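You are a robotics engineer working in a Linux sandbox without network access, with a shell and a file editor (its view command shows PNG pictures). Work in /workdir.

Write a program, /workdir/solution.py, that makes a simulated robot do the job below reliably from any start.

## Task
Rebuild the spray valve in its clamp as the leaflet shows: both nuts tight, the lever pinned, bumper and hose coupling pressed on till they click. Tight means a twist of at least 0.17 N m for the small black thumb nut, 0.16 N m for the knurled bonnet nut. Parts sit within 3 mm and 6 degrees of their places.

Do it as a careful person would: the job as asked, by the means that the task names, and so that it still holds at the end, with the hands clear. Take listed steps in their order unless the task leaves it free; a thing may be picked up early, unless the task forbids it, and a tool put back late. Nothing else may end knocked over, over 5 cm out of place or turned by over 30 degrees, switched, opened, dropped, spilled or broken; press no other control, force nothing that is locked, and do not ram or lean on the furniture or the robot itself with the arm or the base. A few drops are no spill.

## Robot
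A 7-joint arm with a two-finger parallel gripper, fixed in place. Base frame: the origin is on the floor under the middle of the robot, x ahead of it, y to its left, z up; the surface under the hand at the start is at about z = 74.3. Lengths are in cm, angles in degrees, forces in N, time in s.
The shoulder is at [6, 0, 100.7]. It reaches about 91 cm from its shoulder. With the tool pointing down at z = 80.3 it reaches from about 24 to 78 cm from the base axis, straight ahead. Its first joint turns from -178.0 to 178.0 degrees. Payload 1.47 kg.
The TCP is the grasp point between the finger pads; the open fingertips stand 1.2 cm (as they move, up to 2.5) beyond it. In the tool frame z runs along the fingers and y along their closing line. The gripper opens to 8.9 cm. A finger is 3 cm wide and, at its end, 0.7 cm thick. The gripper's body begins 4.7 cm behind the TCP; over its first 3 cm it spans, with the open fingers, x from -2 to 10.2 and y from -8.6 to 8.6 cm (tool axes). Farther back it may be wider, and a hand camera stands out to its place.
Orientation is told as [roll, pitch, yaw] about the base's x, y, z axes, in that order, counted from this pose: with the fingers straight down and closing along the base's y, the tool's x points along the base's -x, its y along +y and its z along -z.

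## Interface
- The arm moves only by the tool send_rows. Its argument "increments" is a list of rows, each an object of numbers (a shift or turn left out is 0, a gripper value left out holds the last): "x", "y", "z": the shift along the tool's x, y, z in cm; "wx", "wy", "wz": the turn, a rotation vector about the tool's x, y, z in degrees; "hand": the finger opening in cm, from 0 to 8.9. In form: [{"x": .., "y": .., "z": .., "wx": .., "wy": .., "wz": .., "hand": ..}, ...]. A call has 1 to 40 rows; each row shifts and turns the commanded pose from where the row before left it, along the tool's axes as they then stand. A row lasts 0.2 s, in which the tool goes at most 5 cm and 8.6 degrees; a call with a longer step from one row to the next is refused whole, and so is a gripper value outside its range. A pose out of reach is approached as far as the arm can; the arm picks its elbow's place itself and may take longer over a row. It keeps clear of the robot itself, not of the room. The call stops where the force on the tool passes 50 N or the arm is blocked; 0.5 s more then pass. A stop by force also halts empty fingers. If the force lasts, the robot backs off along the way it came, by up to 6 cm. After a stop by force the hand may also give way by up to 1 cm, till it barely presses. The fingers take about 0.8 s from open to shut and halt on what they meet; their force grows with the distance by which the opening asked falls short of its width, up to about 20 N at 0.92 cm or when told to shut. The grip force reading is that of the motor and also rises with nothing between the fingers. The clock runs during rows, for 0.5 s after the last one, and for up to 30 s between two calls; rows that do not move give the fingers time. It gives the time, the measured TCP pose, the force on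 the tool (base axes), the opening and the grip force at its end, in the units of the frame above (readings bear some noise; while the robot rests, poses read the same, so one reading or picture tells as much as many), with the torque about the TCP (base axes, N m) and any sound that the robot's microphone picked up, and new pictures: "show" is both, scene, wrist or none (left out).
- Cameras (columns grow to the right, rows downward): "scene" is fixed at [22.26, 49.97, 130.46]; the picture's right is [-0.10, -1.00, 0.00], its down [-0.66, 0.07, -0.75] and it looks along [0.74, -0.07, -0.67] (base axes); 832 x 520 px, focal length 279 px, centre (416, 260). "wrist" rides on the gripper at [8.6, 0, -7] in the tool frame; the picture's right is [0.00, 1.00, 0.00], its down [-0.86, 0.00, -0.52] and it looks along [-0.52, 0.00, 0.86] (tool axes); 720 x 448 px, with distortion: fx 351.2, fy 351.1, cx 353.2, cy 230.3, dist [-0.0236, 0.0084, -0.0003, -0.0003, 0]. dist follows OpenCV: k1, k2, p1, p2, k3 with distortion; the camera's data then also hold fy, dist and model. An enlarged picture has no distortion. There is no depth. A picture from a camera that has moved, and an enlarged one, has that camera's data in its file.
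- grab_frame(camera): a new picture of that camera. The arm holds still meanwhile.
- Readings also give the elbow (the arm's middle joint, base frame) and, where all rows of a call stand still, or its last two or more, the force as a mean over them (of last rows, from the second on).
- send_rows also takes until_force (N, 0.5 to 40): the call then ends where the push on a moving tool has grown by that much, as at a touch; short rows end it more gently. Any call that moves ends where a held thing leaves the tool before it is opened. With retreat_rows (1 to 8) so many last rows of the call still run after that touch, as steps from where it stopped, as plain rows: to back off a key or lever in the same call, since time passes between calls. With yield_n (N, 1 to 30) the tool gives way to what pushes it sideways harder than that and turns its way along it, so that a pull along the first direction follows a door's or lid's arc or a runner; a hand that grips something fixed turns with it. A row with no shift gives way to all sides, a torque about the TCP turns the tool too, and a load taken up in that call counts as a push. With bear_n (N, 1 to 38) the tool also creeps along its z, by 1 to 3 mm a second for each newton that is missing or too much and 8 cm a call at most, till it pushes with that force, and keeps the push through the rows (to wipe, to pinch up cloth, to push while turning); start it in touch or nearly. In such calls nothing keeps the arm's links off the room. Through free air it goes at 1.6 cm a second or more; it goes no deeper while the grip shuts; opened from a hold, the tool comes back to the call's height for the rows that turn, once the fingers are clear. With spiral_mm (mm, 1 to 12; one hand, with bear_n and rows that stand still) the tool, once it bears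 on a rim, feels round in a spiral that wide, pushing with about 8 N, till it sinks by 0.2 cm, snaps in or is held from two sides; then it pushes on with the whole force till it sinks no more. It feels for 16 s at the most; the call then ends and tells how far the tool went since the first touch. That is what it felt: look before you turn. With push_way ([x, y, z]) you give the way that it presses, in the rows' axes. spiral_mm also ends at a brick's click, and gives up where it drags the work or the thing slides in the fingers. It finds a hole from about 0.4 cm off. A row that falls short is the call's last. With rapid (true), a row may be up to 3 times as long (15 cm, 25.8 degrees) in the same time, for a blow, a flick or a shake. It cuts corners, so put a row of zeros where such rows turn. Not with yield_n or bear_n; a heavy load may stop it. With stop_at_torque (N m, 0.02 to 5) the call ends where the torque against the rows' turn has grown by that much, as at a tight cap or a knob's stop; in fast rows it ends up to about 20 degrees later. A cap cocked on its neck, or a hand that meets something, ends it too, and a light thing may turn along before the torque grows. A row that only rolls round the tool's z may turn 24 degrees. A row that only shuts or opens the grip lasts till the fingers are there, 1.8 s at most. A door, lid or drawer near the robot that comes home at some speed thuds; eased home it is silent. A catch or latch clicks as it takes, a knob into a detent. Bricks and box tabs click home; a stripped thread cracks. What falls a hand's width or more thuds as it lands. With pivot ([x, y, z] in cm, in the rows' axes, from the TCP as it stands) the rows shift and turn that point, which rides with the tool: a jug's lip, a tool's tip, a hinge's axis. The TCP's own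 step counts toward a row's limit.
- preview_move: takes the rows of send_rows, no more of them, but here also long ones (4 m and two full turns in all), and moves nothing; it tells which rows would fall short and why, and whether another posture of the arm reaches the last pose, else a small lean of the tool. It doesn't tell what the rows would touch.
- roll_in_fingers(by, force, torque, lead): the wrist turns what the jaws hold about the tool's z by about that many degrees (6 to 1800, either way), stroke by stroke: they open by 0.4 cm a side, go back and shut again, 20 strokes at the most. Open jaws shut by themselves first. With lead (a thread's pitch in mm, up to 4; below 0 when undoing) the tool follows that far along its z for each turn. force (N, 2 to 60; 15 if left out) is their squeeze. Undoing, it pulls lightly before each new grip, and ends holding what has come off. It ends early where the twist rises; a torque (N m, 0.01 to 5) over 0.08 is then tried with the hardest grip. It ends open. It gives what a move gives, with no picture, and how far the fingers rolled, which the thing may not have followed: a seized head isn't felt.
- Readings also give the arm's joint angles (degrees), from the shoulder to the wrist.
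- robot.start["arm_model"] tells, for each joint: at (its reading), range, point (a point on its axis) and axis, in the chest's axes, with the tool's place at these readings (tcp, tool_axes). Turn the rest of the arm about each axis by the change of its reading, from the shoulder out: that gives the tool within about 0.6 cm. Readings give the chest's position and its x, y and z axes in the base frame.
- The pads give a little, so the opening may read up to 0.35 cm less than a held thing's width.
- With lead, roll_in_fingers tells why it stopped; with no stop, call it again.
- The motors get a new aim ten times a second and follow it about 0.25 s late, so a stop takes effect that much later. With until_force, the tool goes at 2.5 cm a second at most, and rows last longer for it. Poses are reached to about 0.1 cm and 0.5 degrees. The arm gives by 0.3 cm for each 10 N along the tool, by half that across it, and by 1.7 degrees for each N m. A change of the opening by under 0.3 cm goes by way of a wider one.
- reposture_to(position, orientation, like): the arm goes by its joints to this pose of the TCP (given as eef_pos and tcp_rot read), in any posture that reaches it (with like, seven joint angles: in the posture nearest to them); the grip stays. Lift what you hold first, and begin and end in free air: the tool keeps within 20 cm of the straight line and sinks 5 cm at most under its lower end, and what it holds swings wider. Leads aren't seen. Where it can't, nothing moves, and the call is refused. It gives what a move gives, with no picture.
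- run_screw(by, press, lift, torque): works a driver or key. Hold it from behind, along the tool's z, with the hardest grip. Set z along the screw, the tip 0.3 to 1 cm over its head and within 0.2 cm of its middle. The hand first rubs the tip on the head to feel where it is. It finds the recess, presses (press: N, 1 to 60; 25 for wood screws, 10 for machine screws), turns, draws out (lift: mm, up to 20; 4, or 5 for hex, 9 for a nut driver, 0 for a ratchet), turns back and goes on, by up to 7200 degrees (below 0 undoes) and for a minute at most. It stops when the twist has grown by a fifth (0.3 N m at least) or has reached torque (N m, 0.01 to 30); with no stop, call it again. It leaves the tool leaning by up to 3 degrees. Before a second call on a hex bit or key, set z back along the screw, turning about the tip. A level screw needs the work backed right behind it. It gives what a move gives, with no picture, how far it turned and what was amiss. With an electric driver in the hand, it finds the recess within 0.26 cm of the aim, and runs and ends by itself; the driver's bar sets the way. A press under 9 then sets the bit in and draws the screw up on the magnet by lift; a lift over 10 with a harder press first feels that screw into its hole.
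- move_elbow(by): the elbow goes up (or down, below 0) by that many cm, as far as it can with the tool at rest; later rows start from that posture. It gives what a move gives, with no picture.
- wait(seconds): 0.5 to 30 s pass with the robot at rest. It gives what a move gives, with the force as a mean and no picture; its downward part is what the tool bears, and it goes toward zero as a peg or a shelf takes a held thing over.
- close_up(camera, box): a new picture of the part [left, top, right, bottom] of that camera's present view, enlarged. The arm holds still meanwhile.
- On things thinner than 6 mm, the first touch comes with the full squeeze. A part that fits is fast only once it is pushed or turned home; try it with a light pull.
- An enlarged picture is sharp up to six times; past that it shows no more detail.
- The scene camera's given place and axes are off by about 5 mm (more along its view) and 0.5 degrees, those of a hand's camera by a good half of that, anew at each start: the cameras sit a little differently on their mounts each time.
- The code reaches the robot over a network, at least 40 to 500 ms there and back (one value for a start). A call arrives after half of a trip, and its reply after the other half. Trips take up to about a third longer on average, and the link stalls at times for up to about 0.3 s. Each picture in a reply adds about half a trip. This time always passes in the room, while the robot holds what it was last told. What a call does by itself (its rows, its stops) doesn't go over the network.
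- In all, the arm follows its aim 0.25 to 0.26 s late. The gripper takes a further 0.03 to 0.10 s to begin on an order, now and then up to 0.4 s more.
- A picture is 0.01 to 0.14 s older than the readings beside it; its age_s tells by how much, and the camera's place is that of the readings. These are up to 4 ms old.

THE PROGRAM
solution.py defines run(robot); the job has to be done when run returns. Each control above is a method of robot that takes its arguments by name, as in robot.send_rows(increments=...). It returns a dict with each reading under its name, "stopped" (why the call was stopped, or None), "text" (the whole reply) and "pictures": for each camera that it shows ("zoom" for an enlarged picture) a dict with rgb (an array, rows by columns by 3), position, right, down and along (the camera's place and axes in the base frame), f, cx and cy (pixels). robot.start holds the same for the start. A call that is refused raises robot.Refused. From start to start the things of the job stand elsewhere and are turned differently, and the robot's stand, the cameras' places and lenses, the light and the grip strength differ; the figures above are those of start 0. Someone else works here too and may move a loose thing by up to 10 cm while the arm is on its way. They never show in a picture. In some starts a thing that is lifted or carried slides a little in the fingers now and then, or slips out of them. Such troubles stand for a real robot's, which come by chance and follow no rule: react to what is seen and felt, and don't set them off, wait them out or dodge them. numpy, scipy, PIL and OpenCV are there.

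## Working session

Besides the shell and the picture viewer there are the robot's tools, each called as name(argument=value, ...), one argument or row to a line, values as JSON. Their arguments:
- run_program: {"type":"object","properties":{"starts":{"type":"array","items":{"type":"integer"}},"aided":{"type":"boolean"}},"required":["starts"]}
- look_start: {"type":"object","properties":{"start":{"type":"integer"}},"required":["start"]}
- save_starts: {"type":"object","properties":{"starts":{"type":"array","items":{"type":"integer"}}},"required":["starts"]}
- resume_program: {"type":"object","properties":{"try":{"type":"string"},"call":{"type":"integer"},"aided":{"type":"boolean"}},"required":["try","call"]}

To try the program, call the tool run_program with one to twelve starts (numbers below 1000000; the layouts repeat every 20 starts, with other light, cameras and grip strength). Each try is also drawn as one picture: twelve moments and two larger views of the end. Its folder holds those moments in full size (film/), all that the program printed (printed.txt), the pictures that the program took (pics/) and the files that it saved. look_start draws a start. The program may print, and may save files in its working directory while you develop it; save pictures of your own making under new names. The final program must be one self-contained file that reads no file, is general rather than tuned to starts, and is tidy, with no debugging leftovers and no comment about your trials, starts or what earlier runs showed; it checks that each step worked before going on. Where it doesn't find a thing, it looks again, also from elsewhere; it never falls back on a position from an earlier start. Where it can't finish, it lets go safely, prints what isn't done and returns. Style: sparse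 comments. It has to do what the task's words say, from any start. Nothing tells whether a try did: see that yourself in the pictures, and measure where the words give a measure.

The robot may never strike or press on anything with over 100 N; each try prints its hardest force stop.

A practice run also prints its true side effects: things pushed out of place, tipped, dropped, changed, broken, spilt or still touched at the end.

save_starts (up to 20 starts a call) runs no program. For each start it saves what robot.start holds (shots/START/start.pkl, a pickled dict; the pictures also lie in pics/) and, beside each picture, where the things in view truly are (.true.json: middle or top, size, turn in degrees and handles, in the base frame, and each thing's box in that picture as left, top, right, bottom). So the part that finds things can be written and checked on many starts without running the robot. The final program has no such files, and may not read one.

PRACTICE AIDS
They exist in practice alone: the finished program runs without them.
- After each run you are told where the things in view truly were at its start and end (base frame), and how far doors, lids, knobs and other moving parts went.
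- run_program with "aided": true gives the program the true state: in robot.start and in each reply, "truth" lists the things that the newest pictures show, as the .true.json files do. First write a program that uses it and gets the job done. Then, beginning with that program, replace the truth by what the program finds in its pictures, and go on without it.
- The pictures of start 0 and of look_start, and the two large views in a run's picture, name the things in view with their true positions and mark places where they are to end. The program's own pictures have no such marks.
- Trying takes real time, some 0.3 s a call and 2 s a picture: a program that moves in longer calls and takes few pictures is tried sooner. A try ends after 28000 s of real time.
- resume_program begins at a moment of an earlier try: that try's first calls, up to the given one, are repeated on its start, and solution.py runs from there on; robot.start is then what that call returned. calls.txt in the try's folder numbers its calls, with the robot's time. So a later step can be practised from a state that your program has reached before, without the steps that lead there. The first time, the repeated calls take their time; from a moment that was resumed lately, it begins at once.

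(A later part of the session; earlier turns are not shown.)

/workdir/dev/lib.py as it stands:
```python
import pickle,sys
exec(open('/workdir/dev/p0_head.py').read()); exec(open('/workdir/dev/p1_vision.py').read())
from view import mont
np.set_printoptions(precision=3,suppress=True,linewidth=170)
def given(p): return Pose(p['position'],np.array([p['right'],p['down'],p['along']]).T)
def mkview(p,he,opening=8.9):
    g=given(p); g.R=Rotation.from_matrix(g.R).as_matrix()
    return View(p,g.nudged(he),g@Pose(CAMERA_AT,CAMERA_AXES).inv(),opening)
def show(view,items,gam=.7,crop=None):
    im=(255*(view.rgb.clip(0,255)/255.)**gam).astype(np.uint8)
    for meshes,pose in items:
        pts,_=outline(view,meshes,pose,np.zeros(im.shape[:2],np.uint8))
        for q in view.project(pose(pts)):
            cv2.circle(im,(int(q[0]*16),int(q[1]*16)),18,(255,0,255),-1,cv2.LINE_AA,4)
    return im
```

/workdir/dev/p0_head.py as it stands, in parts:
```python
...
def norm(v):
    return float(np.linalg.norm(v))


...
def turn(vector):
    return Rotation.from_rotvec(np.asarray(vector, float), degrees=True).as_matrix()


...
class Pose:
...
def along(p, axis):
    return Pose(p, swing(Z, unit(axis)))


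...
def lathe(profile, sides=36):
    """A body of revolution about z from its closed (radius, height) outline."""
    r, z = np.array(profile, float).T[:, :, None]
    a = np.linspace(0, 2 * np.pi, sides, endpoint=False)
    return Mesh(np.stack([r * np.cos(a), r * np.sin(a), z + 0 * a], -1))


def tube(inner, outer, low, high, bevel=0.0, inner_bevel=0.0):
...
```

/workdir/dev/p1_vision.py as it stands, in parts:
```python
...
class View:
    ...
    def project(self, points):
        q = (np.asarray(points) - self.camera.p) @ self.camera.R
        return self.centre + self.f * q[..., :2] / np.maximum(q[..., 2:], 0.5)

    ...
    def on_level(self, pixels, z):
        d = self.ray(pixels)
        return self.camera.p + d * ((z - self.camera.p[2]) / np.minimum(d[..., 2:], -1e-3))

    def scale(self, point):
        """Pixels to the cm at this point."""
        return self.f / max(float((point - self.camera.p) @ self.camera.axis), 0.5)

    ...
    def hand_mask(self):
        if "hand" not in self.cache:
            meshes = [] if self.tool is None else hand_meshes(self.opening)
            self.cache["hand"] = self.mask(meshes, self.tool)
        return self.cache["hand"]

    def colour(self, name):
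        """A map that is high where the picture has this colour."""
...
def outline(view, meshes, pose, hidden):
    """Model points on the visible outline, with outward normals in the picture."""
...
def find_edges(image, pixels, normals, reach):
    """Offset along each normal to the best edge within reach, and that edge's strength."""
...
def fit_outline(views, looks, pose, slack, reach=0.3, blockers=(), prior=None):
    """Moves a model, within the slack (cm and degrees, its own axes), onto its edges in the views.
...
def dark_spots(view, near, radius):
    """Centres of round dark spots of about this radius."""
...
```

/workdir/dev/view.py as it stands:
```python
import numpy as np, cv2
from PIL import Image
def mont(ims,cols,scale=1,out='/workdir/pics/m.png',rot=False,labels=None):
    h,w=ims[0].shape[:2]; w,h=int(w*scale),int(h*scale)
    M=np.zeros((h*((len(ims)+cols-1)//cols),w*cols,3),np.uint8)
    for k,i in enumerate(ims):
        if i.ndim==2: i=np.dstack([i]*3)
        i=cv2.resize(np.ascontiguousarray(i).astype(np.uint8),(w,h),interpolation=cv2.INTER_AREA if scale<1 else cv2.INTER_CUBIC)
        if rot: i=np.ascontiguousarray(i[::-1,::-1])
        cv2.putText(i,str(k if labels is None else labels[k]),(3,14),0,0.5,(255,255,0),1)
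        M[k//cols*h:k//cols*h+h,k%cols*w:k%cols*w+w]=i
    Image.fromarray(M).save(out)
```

View /workdir/pics/m.png

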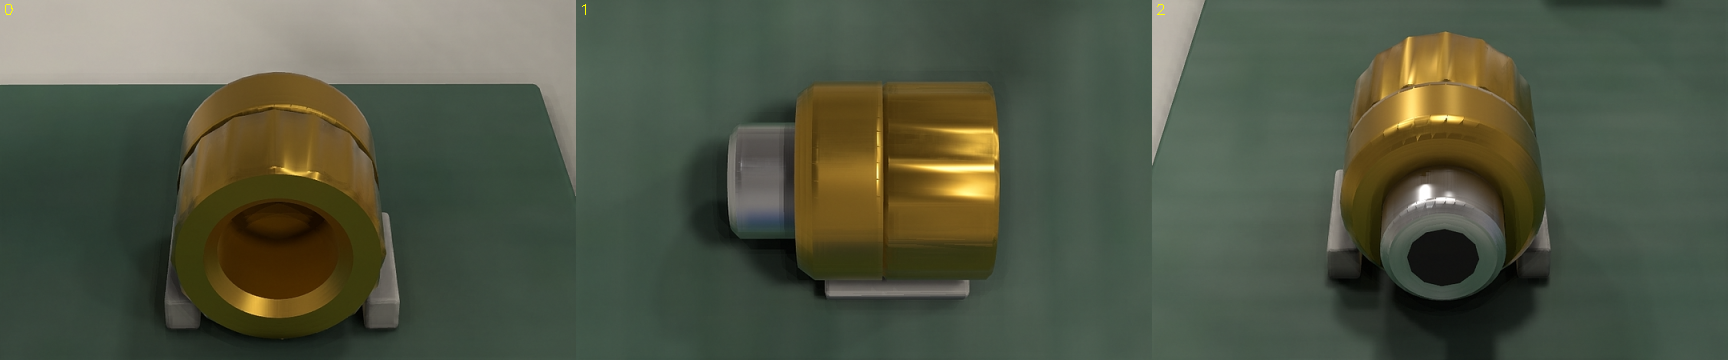

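```bash
cd /workdir/dev; cat > m5.py <<'E'
from m4 import *
import meas
D=pickle.load(open('../runs/008_start6/data.pkl','rb'))
he=np.array([-0.023,-0.047,0.745,-0.2,-0.06,-0.05]); 
V=Pose([56.87,-12.385,81.63-7.35],turn([0,0,-90]))
R=meas.rect
ims=[R(D[8]['zs'][1],he,V([0,0,8.8]),V.R[:,0],V.R[:,1],(4,7),(-1.5,2.3),res=160,grid=.5),
 R(D[0]['zs'][1],he,V([0,-1.0,0]),V.R[:,0],Z,(4,7),(6.7,10.5),res=160,grid=.5),
 R(D[4]['zs'][1],he,V([5.4,0,0]),V.R[:,1],Z,(-1.3,1.7),(6.7,10.5),res=160,grid=.5),
 R(D[0]['zs'][0],he,V([0,0,0]),V.R[:,0],Z,(-1.5,1.5),(6,9.8),res=160,grid=.5)]
P=pickle.load(open('../runs/009_start6/data.pkl','rb'))
c=np.array([51.7,-27.6,74.28]); a=turn([0,0,67])
mont(ims,4,1)
ims=[R(P['squeeze lever'][0]['z'],he,c+[0,0,1.1],a[:,0],a[:,1],(-7,7),(-1.5,1.5),res=120,grid=.5),R(P['squeeze lever'][2]['fr'],he,c+[0,0,1.1],a[:,0],a[:,1],(-7,7),(-1.5,1.5),res=120,grid=.5),
R(P['squeeze lever'][0]['z'],he,c+a@[0,-.55,0],a[:,0],Z,(-7,7),(-.5,2.5),res=120,grid=.5),R(P['squeeze lever'][1]['z'],he,c+a@[0,.55,0],a[:,0],Z,(-7,7),(-.5,2.5),res=120,grid=.5)]
mont(ims,1,1,out='/workdir/pics/m2.png')
E
python3 m5.py
```

```text
(no output)
```

View /workdir/pics/m.png

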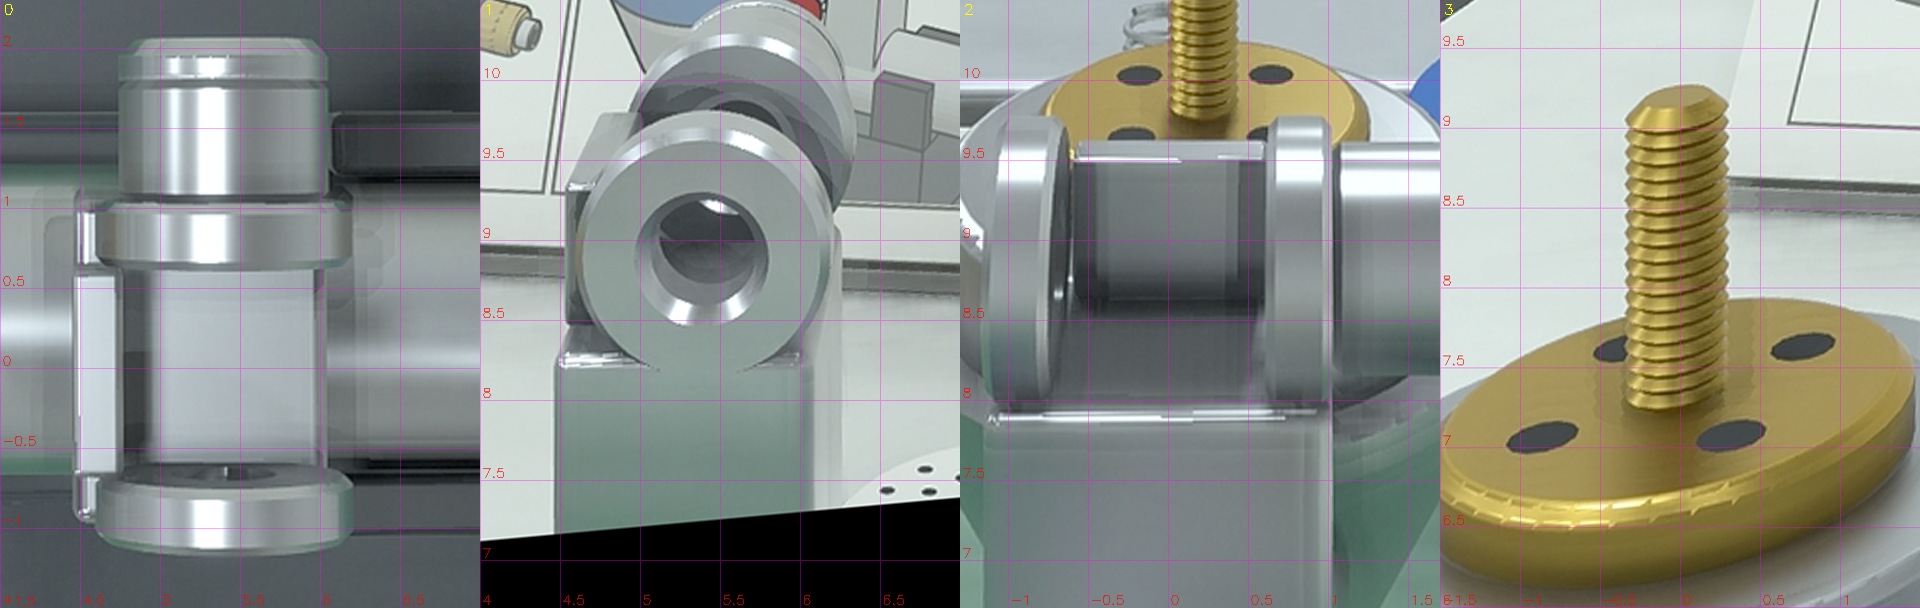

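View /workdir/pics/m2.png

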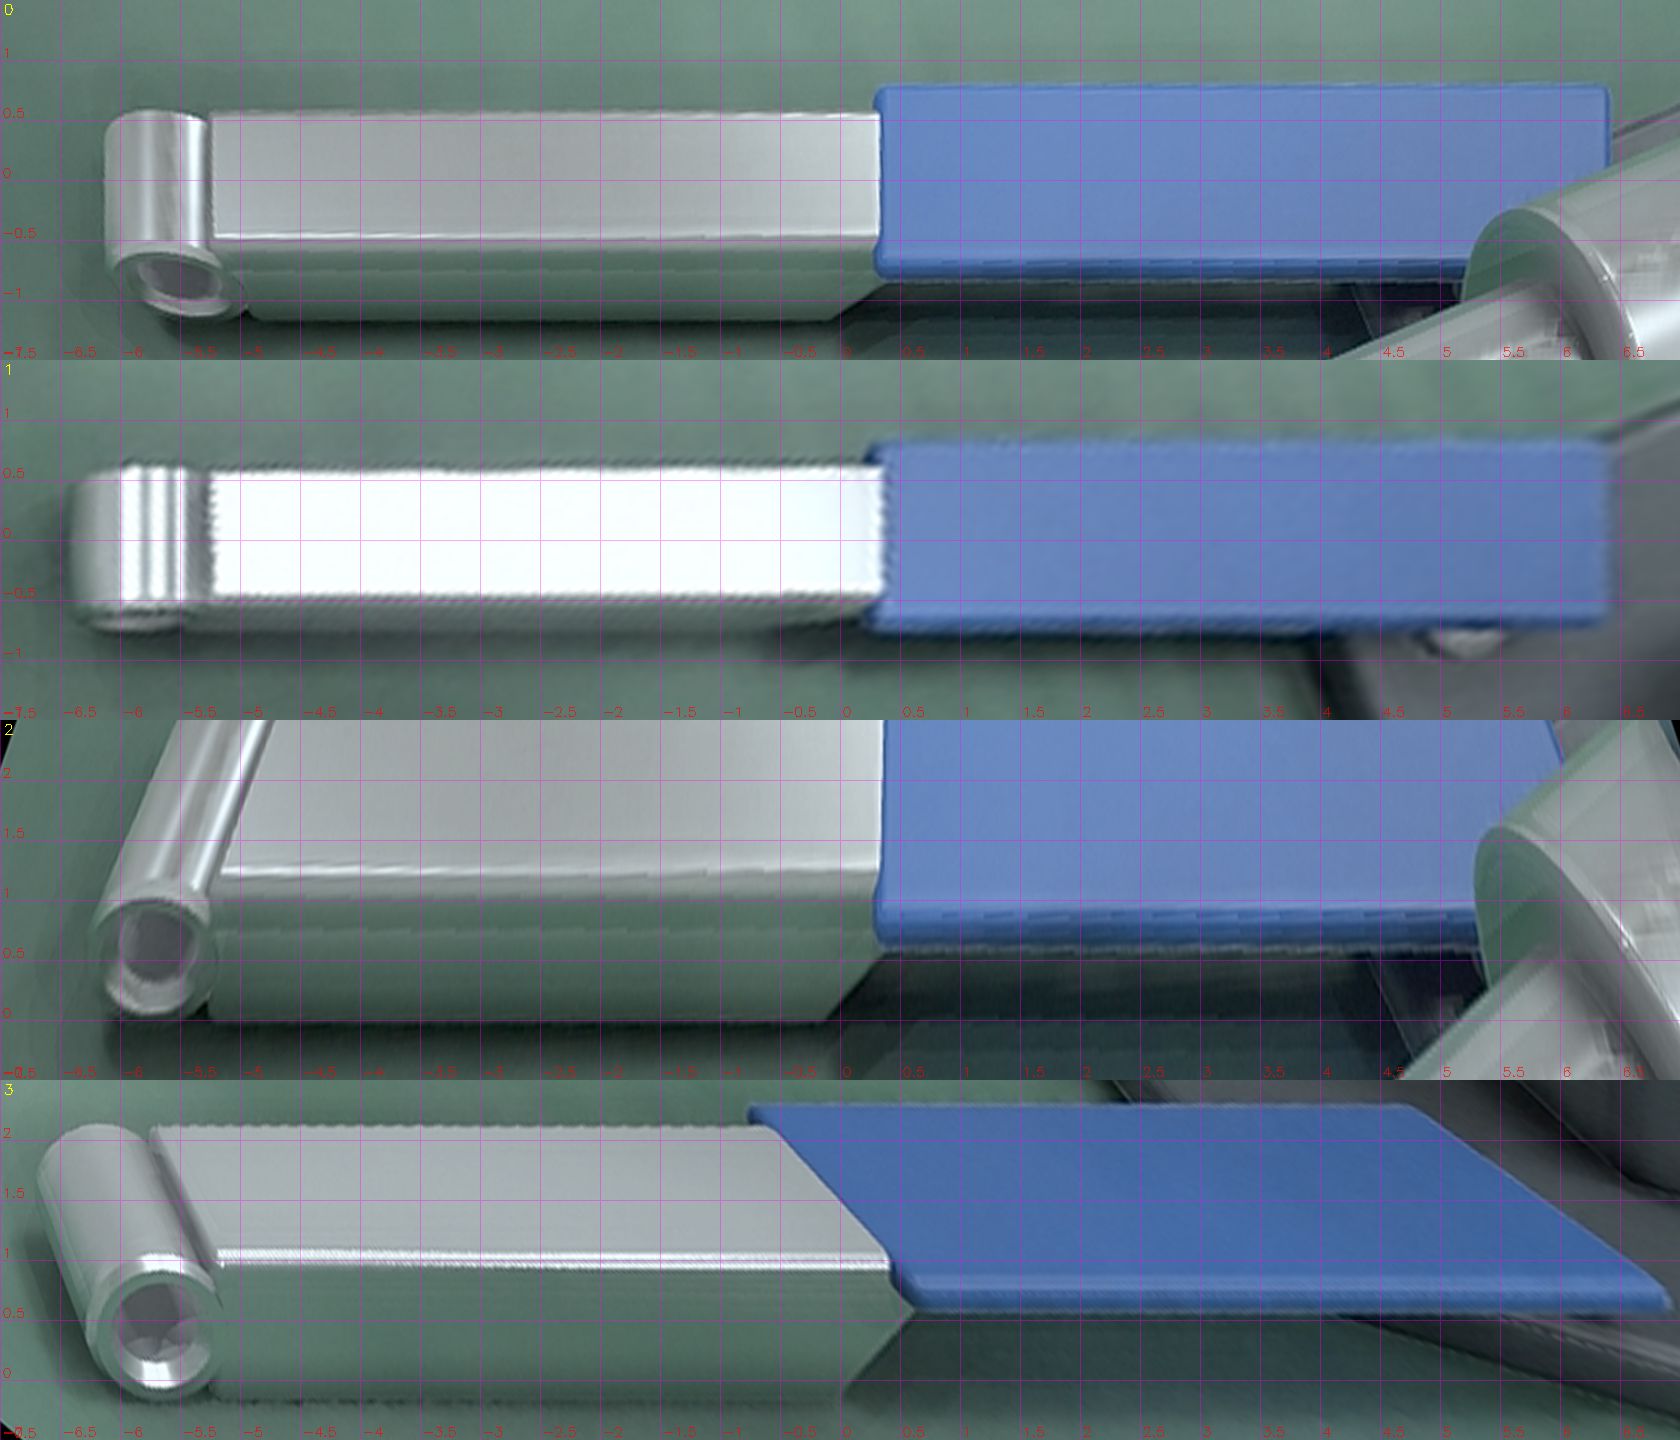

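```bash
cd /workdir/dev; cat > m6.py <<'E'
from lib import *
P=pickle.load(open('../runs/009_start6/data.pkl','rb'))
he=np.array([-0.023,-0.047,0.745,-0.2,-0.06,-0.05])
C=pickle.load(open('../runs/011_start1/coup.pkl','rb')); he1=np.load('x1.npy')[10:16]
def run(name,views,colour,mk,x0,pose,slack):
    x=np.array(x0,float)
    def score(x,pose):
        m=mk(x); s=[]
        for v in views:
            pts,n=outline(v,m,pose,v.hand_mask()); px=v.project(pose(pts))
            o,st=find_edges(v.colour(colour),px,n,7); o/=v.scale(pose.p)
            s.append(np.where(st>.03,np.minimum(o**2,.03**2),.03**2))
        return np.sqrt(np.concatenate(s).mean())
    pose=fit_outline(views,[(colour,mk(x),[])],pose,slack).pose
    best=score(x,pose)
    for st in (.04,.02,.02,.01,.01):
        for k in range(len(x)):
            for sg in (1,-1):
                while True:
                    y=x.copy(); y[k]+=sg*st
                    p2=fit_outline(views,[(colour,mk(y),[])],pose,slack,reach=.06).pose; s=score(y,p2)
                    if s<best-1e-5: x,best,pose=y,s,p2
                    else: break
    print(name,x,'pose',pose.p,pose.axis,'rms',round(best,4))
    return [show(v,[(mk(x),pose)]) for v in views]
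V=lambda n,ks=None:[mkview(d['z'],he) for i,d in enumerate(P[n]) if ks is None or i in ks]
S=[.3,.3,.3,0,0,0]; ims=[]
ims+=run('gasket',V('face gasket'),'red',lambda x:[tube(x[0],x[1],0,x[2],x[3],x[4])],[1.4,2.1,.5,.05,.08],Pose([46.7,-8.4,74.3]),S)
ims+=run('bumper',V('rubber bumper'),'blue',lambda x:[tube(x[0],x[1],0,x[2],x[3],x[4])],[2.25,2.85,2.5,.05,.15],Pose([61.8,-1.8,74.3]),S)
ims+=run('thumb',V('small black thumb nut'),'black',lambda x:[tube(0,x[0],0,x[1])],[1.22,1.2],Pose([34.5,-9.3,74.0]),S)
ims+=run('stem',V('valve stem'),'brass',lambda x:[tube(0,x[0],0,x[1],.07),tube(0,x[2],.5,x[3],x[4])],[.6,.9,.3,2.8,.1],Pose([32.6,-39.2,74.0]),S)
ims+=run('sleeve',V('grip sleeve'),'blue',lambda x:[tube(.85,x[0],-x[1],x[1])],[1.33,3.4],along([48.4,-42,75.62],Y),[.3,.3,.3,3,3,0])
ims+=run('pin',V('pivot pin',(0,2,3)),'red',lambda x:[lathe([(0,0),(x[0]-x[2],0),(x[0],x[2]),(x[0],x[1]),(0,x[1])])],[.6,1,.1],along([41.75,-33.5,76.08],X),[.3,.3,.3,3,3,0])
ims+=run('coup',[mkview(c['z'],he1) for c in C],'brass',lambda x:[lathe([(0,0),(x[0]-x[2],0),(x[0],x[2]),(x[0],x[1]),(0,x[1])])],[1.18,2.3,.15],along(np.array([45.2,19.8,75.5])+turn([0,0,45])@[0,-.75,0],turn([0,0,45])@Y),[.3,.3,.3,3,3,0])
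mont(ims,5,.52,rot=True)
v=V('spray face')[0]; q=dark_spots(v,np.array([67.8,-19.6,75.2]),.075); w=v.on_level(q,75.17); print(len(q),w.mean(0),np.sort(np.linalg.norm(w-w.mean(0),axis=1)))
E
time python3 m6.py
```

```text
gasket [1.44 2.1  0.45 0.05 0.08] pose [46.643 -8.273 74.277] [0. 0. 1.] rms 0.008
bumper [2.21 2.85 2.47 0.05 0.17] pose [61.783 -1.708 74.242] [ 0. -0.  1.] rms 0.009
thumb [1.22 1.14] pose [34.514 -9.147 73.913] [ 0. -0.  1.] rms 0.0169
stem [0.59 0.96 0.29 2.76 0.1 ] pose [ 32.565 -39.02   73.874] [-0. -0.  1.] rms 0.0105
sleeve [1.34 3.38] pose [ 48.33  -41.892  75.544] [-0.     1.    -0.009] rms 0.0167
pin [0.58 0.86 0.06] pose [ 41.684 -33.4    75.968] [ 0.999  0.008 -0.036] rms 0.0164
coup [1.18 2.32 0.28] pose [45.809 19.301 75.404] [-0.708  0.706 -0.015] rms 0.0162
36 [ 67.762 -19.591  75.17 ] [1.341 1.342 1.342 1.342 1.342 1.342 1.342 1.342 1.342 1.343 1.343 1.343 1.343 1.343 1.343 1.343 1.344 1.344 1.739 1.74  1.74  1.74  1.74  1.74  1.74  1.74  1.74  1.74
 1.741 1.741 1.741 1.741 1.741 1.741 1.741 1.741]
real	0m6.901s
user	0m6.820s
sys	0m0.268s
```

View /workdir/pics/m.png

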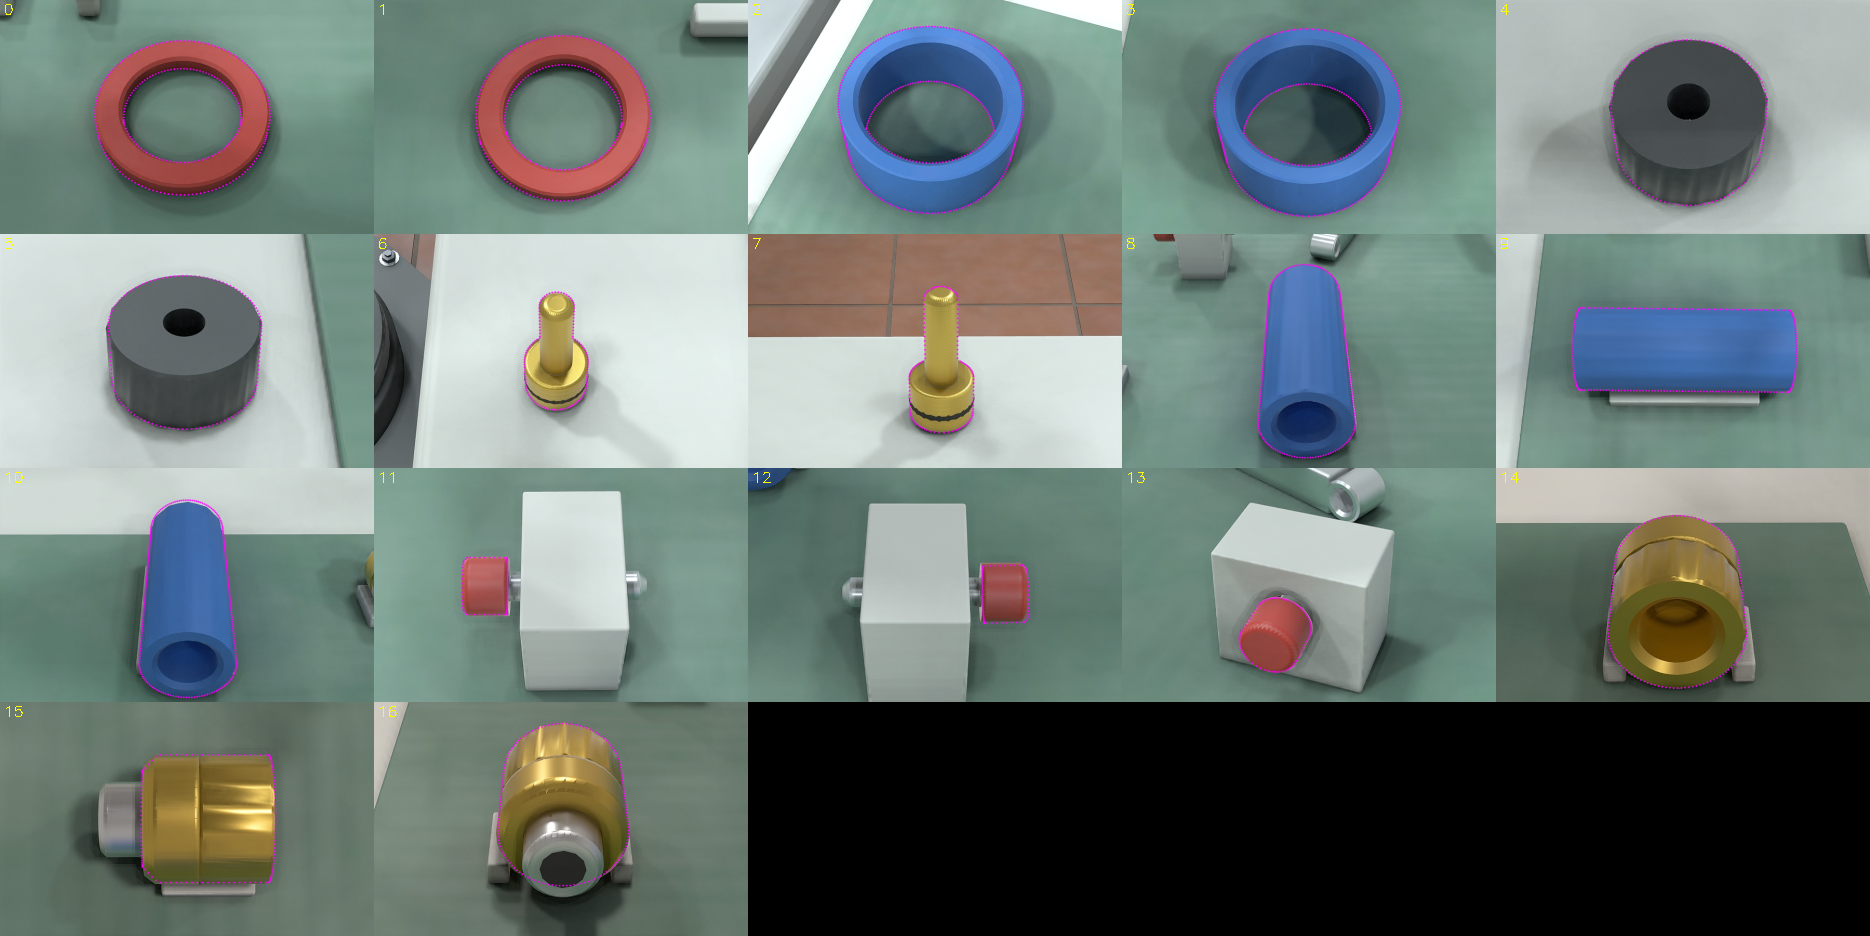

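```bash
cd /workdir; ls; ls dev runs; cat dev/p0_head.py
```

```text
dev
pics
runs
shots
solution.py
start0
dev:
ba1.py
base0.py
c1.py
e1.py
e2.py
e3.py
e4.py
e5.py
e6.py
e7.py
g1.py
lib.py
m1.py
m2.py
m3.py
m4.py
m5.py
m6.py
meas.py
mont.py
p0_head.py
p1_vision.py
view.py
x1.npy
x6.npy

runs:
002_start1
003_start1
004_start6
005_start6
006_start6
007_start6
008_start6
009_start6
010_start6
011_start1
"""Rebuilds the spray valve in its clamp. Lengths in cm, angles in degrees, forces in N."""
from dataclasses import dataclass, field

import cv2
import numpy as np
from scipy import ndimage
from scipy.optimize import least_squares
from scipy.spatial.transform import Rotation

X, Y, Z = np.eye(3)
DOWN = np.diag([-1.0, 1.0, -1.0])
CAMERA_AT = np.array([8.626, 0.0, -7.0])
CAMERA_AXES = np.array([[0.0, -0.8561, -0.5168], [1.0, 0.0, 0.0], [0.0, -0.5168, 0.8561]])
WRIST_SIZE = np.array([720, 448])


class Trouble(Exception):
    """A step went wrong in a way that another attempt may mend."""


class GiveUp(Exception):
    """The job cannot be finished."""


# ---------------------------------------------------------------- geometry

def norm(v):
    return float(np.linalg.norm(v))


def unit(v):
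    v = np.asarray(v, float)
    return v / (np.linalg.norm(v, axis=-1, keepdims=True) + 1e-12)


def flat(v):
    return np.array([v[0], v[1], 0.0])


def turn(vector):
    return Rotation.from_rotvec(np.asarray(vector, float), degrees=True).as_matrix()


def turn_of(R):
    return Rotation.from_matrix(R).as_rotvec(degrees=True)


def angle(a, b):
    return float(np.degrees(np.arccos(np.clip(unit(a) @ unit(b), -1, 1))))


def swing(a, b):
    """The shortest rotation that takes direction a to direction b."""
    axis = np.cross(a, b)
    if norm(axis) < 1e-9:
        axis = np.cross(a, [0.6, 0.8, 0.1])
    return turn(unit(axis) * angle(a, b))


def heading(v):
    return float(np.degrees(np.arctan2(v[1], v[0])))


class Pose:
    def __init__(self, p=(0, 0, 0), R=None):
        self.p = np.array(p, float)
        self.R = np.eye(3) if R is None else np.array(R, float)

    def __matmul__(self, other):
        return Pose(self(other.p), self.R @ other.R)

    def __call__(self, points):
        return np.asarray(points, float) @ self.R.T + self.p

    def __add__(self, shift):
        return Pose(self.p + shift, self.R)

    def inv(self):
        return Pose(-self.R.T @ self.p, self.R.T)

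    def nudged(self, d):
        """Shifted by d[:3] and turned by d[3:], both in the pose's own axes."""
        return self @ Pose(d[:3], turn(d[3:6]))

    @property
    def axis(self):
        return self.R[:, 2]


def along(p, axis):
    return Pose(p, swing(Z, unit(axis)))


class Mesh:
    """A closed surface of quads, stored as a grid that wraps round both ways."""

    def __init__(self, grid):
        self.grid = np.asarray(grid, float)
        n, m = self.grid.shape[:2]
        index = np.arange(n * m).reshape(n, m)
        right, below = np.roll(index, -1, 1), np.roll(index, -1, 0)
        self.points = self.grid.reshape(-1, 3)
        self.quads = np.stack([index, right, np.roll(right, -1, 0), below], -1).reshape(-1, 4)
        corners = self.points[self.quads]
        self.middles = corners.mean(1)
        self.normals = np.cross(corners[:, 2] - corners[:, 0], corners[:, 3] - corners[:, 1])
        edges = np.concatenate([np.stack([index, right, index, np.roll(index, 1, 0)], -1),
                                np.stack([index, below, index, np.roll(index, 1, 1)], -1)])
        self.edges = edges.reshape(-1, 4)

    def moved(self, pose):
        return Mesh(pose(self.grid))

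    def rim(self, eye, spacing):
        """Points and directions on the edges between faces turned to and from the eye."""
        seen = ((eye - self.middles) * self.normals).sum(1) > 0
        edges = self.edges[seen[self.edges[:, 2]] != seen[self.edges[:, 3]]]
        a, d = self.points[edges[:, 0]], self.points[edges[:, 1]] - self.points[edges[:, 0]]
        counts = np.ceil(np.linalg.norm(d, axis=1) / spacing - 1e-6).astype(int)
        k = np.repeat(np.arange(len(a)), counts)
        share = (np.arange(len(k)) - np.repeat(np.cumsum(counts) - counts, counts) + 0.5) / counts[k]
        return a[k] + share[:, None] * d[k], unit(d[k])


def lathe(profile, sides=36):
    """A body of revolution about z from its closed (radius, height) outline."""
    r, z = np.array(profile, float).T[:, :, None]
    a = np.linspace(0, 2 * np.pi, sides, endpoint=False)
    return Mesh(np.stack([r * np.cos(a), r * np.sin(a), z + 0 * a], -1))


def tube(inner, outer, low, high, bevel=0.0, inner_bevel=0.0):
    outside = [(outer, low), (outer, high)]
    inside = [(inner, high), (inner, low)]
    if bevel:
        outside = [(outer - bevel, low), (outer, low + bevel), (outer, high - bevel), (outer - bevel, high)]
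    if inner_bevel:
        b = inner_bevel
        inside = [(inner + b, high), (inner, high - b), (inner, low + b), (inner + b, low)]
    return lathe(outside + inside)


def loft(sections):
    """A bar along z from its rectangular sections (x0, x1, y0, y1, z)."""
    rings = [np.array([(x0, y0, z), (x1, y0, z), (x1, y1, z), (x0, y1, z)], float)
             for x0, x1, y0, y1, z in sections]
    return Mesh([rings[0] * 0 + rings[0].mean(0)] + rings + [rings[-1] * 0 + rings[-1].mean(0)])


def box(x0, x1, y0, y1, z0, z1):
    return loft([(x0, x1, y0, y1, z0), (x0, x1, y0, y1, z1)])


def fingertip(opening):
    """How far the fingertips stand beyond the TCP."""
    return float(np.sqrt(5.5 ** 2 - (opening / 2 - 0.9) ** 2) - 3.0)


def hand_meshes(opening):
    tip, meshes = fingertip(opening), []
    for side in (-1, 1):
        def section(half, inner, outer, z):
            return (-half, half, *sorted((side * (opening / 2 + inner), side * (opening / 2 + outer))), z)
        meshes.append(loft([section(1.75, 0.3, 1.95, tip - 4.6), section(1.75, 0.3, 1.95, tip - 3.3),
                            section(1.3, 0.3, 1.4, tip - 3.2), section(1.3, 0.3, 1.3, tip - 1.9)]))
        meshes.append(loft([section(1.55, 0, 0.75, tip - 4.0), section(1.55, 0, 0.75, tip - 0.35),
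                            section(1.25, 0, 0.72, tip)]))
    return meshes
```

```bash
cd /workdir; cat dev/p1_vision.py; cat dev/lib.py; cat dev/view.py
```

```text
# ---------------------------------------------------------------- pictures

class View:
    """A picture with the camera that took it."""

    def __init__(self, picture, camera, tool=None, opening=None, balance=1.0):
        self.rgb = picture["rgb"].astype(np.float32) * np.float32(balance)
        self.camera, self.tool, self.opening = camera, tool, opening
        self.f = picture["f"]
        self.centre = np.array([picture["cx"], picture["cy"]]) - 0.5
        self.size = np.array(self.rgb.shape[1::-1])
        self.cache = {}

    def project(self, points):
        q = (np.asarray(points) - self.camera.p) @ self.camera.R
        return self.centre + self.f * q[..., :2] / np.maximum(q[..., 2:], 0.5)

    def ray(self, pixels):
        q = (np.asarray(pixels, float) - self.centre) / self.f
        return np.concatenate([q, np.ones(q.shape[:-1] + (1,))], -1) @ self.camera.R.T

    def on_level(self, pixels, z):
        d = self.ray(pixels)
        return self.camera.p + d * ((z - self.camera.p[2]) / np.minimum(d[..., 2:], -1e-3))

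    def scale(self, point):
        """Pixels to the cm at this point."""
        return self.f / max(float((point - self.camera.p) @ self.camera.axis), 0.5)

    def inside(self, pixels, border=0):
        return ((pixels >= border) & (pixels <= self.size - 1 - border)).all(-1)

    def mask(self, meshes, pose=Pose()):
        mask = np.zeros(self.rgb.shape[:2], np.uint8)
        for mesh in meshes:
            points = pose(mesh.points)
            ahead = (points - self.camera.p) @ self.camera.axis > 0.5
            seen = ((pose.inv()(self.camera.p) - mesh.middles) * mesh.normals).sum(1) > 0
            pixels = np.round(np.clip(self.project(points), -8000, 8000) * 8).astype(np.int32)
            for quad in pixels[mesh.quads[seen & ahead[mesh.quads].all(1)]]:
                cv2.fillConvexPoly(mask, quad, 1, shift=3)
        return mask

    def hand_mask(self):
        if "hand" not in self.cache:
            meshes = [] if self.tool is None else hand_meshes(self.opening)
            self.cache["hand"] = self.mask(meshes, self.tool)
        return self.cache["hand"]

    def colour(self, name):
        """A map that is high where the picture has this colour."""
        if name not in self.cache:
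            r, g, b = cv2.split(cv2.GaussianBlur(self.rgb, (0, 0), 0.8))
            total = r + g + b + 25
            self.cache[name] = {
                "red": lambda: (r - 1.25 * np.maximum(g, b)) / total,
                "blue": lambda: (b - np.maximum(g, r)) / total,
                "brass": lambda: (np.minimum(r, g) - b) / total,
                "green": lambda: (g - (0.75 * r + 0.25 * b)) / total,
                "black": lambda: -0.3 * np.log(g + 12),
                "white": lambda: 0.3 * np.log(r + 12),
                "steel": lambda: np.dstack([0.25 * np.log(total), 2 * (g - r) / total, 2 * (g - b) / total]),
            }[name]()
        return self.cache[name]


def sample(image, pixels):
    pixels = np.asarray(pixels, np.float32)
    grid = pixels.reshape(-1, pixels.shape[-2], 2)
    values = cv2.remap(image, grid[..., 0], grid[..., 1], cv2.INTER_LINEAR, borderMode=cv2.BORDER_REPLICATE)
    return values.reshape(pixels.shape[:-1] + image.shape[2:])


def grow(mask, pixels):
    size = 2 * int(round(pixels)) + 1
    return cv2.dilate(mask.astype(np.uint8), np.ones((size, size), np.uint8))


def outline(view, meshes, pose, hidden):
    """Model points on the visible outline, with outward normals in the picture."""
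    eye = pose.inv()(view.camera.p)
    rims = [mesh.rim(eye, 0.1) for mesh in meshes]
    points, ways = (np.concatenate(part) for part in zip(*rims))
    pixels = view.project(pose(points))
    normals = unit((view.project(pose(points + 0.01 * ways)) - pixels) @ [[0, 1], [-1, 0]])
    mask = view.mask(meshes, pose).astype(np.float32)
    if not len(points):
        return points, normals
    side = sample(mask, pixels - 2 * normals) - sample(mask, pixels + 2 * normals)
    keep = (abs(side) > 0.8) & view.inside(pixels, 3) & (sample(hidden, pixels) == 0)
    return points[keep], (normals * np.sign(side)[:, None])[keep]


def find_edges(image, pixels, normals, reach):
    """Offset along each normal to the best edge within reach, and that edge's strength."""
    steps = np.arange(-int(reach) - 3, int(reach) + 4, dtype=float)
    profile = sample(image, pixels[:, None] + steps[None, :, None] * normals[:, None])
    fall = (profile[:, :-4] + profile[:, 1:-3] - profile[:, 3:-1] - profile[:, 4:]) / 2
    if fall.ndim == 3:
        fall = np.linalg.norm(fall, axis=2)
    steps = steps[2:-2]
    best = (fall * np.exp(-0.5 * (steps / reach) ** 2))[:, 1:-1].argmax(1) + 1
    a, b, c = (fall[np.arange(len(best)), best + k] for k in (-1, 0, 1))
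    offset = steps[best] + np.clip(0.5 * (a - c) / np.minimum(a - 2 * b + c, -1e-6), -1, 1)
    return offset, np.where(b >= np.maximum(a, c), b, 0)


@dataclass
class Fit:
    pose: Pose
    quality: float
    length: float
    spread: np.ndarray = field(default_factory=lambda: np.full(6, 9.0))


def fit_outline(views, looks, pose, slack, reach=0.3, blockers=(), prior=None):
    """Moves a model, within the slack (cm and degrees, its own axes), onto its edges in the views.

    looks lists (colour, meshes, meshes that may hide them); blockers are fixed things in the way.
    """
    slack = np.maximum(np.array(slack, float), 1e-4)
    prior = prior or pose
    hidden = [grow(view.hand_mask() | view.mask(blockers), 0.04 * view.scale(pose.p) + 1) for view in views]
    steps = np.diag([0.01] * 3 + [0.1] * 3)
    fit = Fit(pose, 0.0, 0.0)
    for span in [s for s in (0.8, 0.55, 0.4, 0.3, 0.22, 0.15, 0.1, 0.06, 0.05) if s <= reach]:
        rows, offsets, strengths = [], [], []
        for view, covered in zip(views, hidden):
            scale = view.scale(pose.p)
            for colour, meshes, others in looks:
                cover = covered | grow(view.mask(others, pose), 2) if others else covered
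                points, normals = outline(view, meshes, pose, cover)
                if len(points) < 4:
                    continue
                pixels = view.project(pose(points))
                offset, strength = find_edges(view.colour(colour), pixels, normals, max(span * scale, 2.5))
                rows.append(np.stack([((view.project(pose.nudged(d)(points)) - pixels) * normals).sum(1) / d.sum()
                                      for d in steps], 1) / scale)
                offsets.append(offset / scale)
                strengths.append(strength)
        if not rows:
            return Fit(pose, 0.0, 0.0)
        J, offset, strength = np.concatenate(rows), np.concatenate(offsets), np.concatenate(strengths)
        trust = np.clip((strength - 0.02) / 0.06, 0, 1)
        gap = pose.inv() @ prior
        pull, change = np.r_[gap.p, turn_of(gap.R)], np.zeros(6)
        noise = 0.03 + 0.15 * span
        for width in (span, span / 2, span / 3, span / 4):
            weight = trust / (1 + ((offset - J @ change) / max(width, 0.015)) ** 2) ** 2 / noise ** 2
            H = (J.T * weight) @ J + np.diag(slack ** -2)
            change = np.linalg.solve(H, (J.T * weight) @ offset + pull / slack ** 2)
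        pose = pose.nudged(change)
        good = (abs(offset - J @ change) < 0.025 + 0.7 / scale) & (trust > 0.3)
        fit = Fit(pose, float(good.mean()), 0.1 * float(good.sum()), np.sqrt(np.diag(np.linalg.inv(H))))
    return fit


def blobs(mask, smallest=4):
    """Pixel coordinates of each connected patch."""
    count, labels, stats, _ = cv2.connectedComponentsWithStats(mask.astype(np.uint8))
    for k in range(1, count):
        x, y, w, h, area = stats[k]
        if area >= smallest:
            yield np.argwhere(labels[y:y + h, x:x + w] == k)[:, ::-1] + [x, y]


def dark_spots(view, near, radius):
    """Centres of round dark spots of about this radius."""
    size = radius * view.scale(near)
    red = cv2.GaussianBlur(view.rgb[..., 0], (0, 0), max(0.5, size / 8))
    disc = cv2.getStructuringElement(cv2.MORPH_ELLIPSE, (2 * int(1.5 * size + 1) + 1,) * 2)
    ground = cv2.morphologyEx(red, cv2.MORPH_CLOSE, disc)
    depth = (ground - red) / (ground + 10)
    spots = []
    for pixels in blobs(depth > 0.33, 0.9 * size ** 2):
        spread = np.sqrt(np.maximum(np.linalg.eigvalsh(np.cov(pixels.T)), 1e-3)) * 2
        if 0.75 < spread[1] / size < 1.45 and len(pixels) > 0.93 * np.pi * spread.prod():
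            spots.append(np.average(pixels, 0, np.minimum(depth[pixels[:, 1], pixels[:, 0]] - 0.3, 0.15)))
    return np.array(spots).reshape(-1, 2)


import pickle,sys
exec(open('/workdir/dev/p0_head.py').read()); exec(open('/workdir/dev/p1_vision.py').read())
from view import mont
np.set_printoptions(precision=3,suppress=True,linewidth=170)
def given(p): return Pose(p['position'],np.array([p['right'],p['down'],p['along']]).T)
def mkview(p,he,opening=8.9):
    g=given(p); g.R=Rotation.from_matrix(g.R).as_matrix()
    return View(p,g.nudged(he),g@Pose(CAMERA_AT,CAMERA_AXES).inv(),opening)
def show(view,items,gam=.7,crop=None):
    im=(255*(view.rgb.clip(0,255)/255.)**gam).astype(np.uint8)
    for meshes,pose in items:
        pts,_=outline(view,meshes,pose,np.zeros(im.shape[:2],np.uint8))
        for q in view.project(pose(pts)):
            cv2.circle(im,(int(q[0]*16),int(q[1]*16)),18,(255,0,255),-1,cv2.LINE_AA,4)
    return im
import numpy as np, cv2
from PIL import Image
def mont(ims,cols,scale=1,out='/workdir/pics/m.png',rot=False,labels=None):
    h,w=ims[0].shape[:2]; w,h=int(w*scale),int(h*scale)
    M=np.zeros((h*((len(ims)+cols-1)//cols),w*cols,3),np.uint8)
    for k,i in enumerate(ims):
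        if i.ndim==2: i=np.dstack([i]*3)
        i=cv2.resize(np.ascontiguousarray(i).astype(np.uint8),(w,h),interpolation=cv2.INTER_AREA if scale<1 else cv2.INTER_CUBIC)
        if rot: i=np.ascontiguousarray(i[::-1,::-1])
        cv2.putText(i,str(k if labels is None else labels[k]),(3,14),0,0.5,(255,255,0),1)
        M[k//cols*h:k//cols*h+h,k%cols*w:k%cols*w+w]=i
    Image.fromarray(M).save(out)
```

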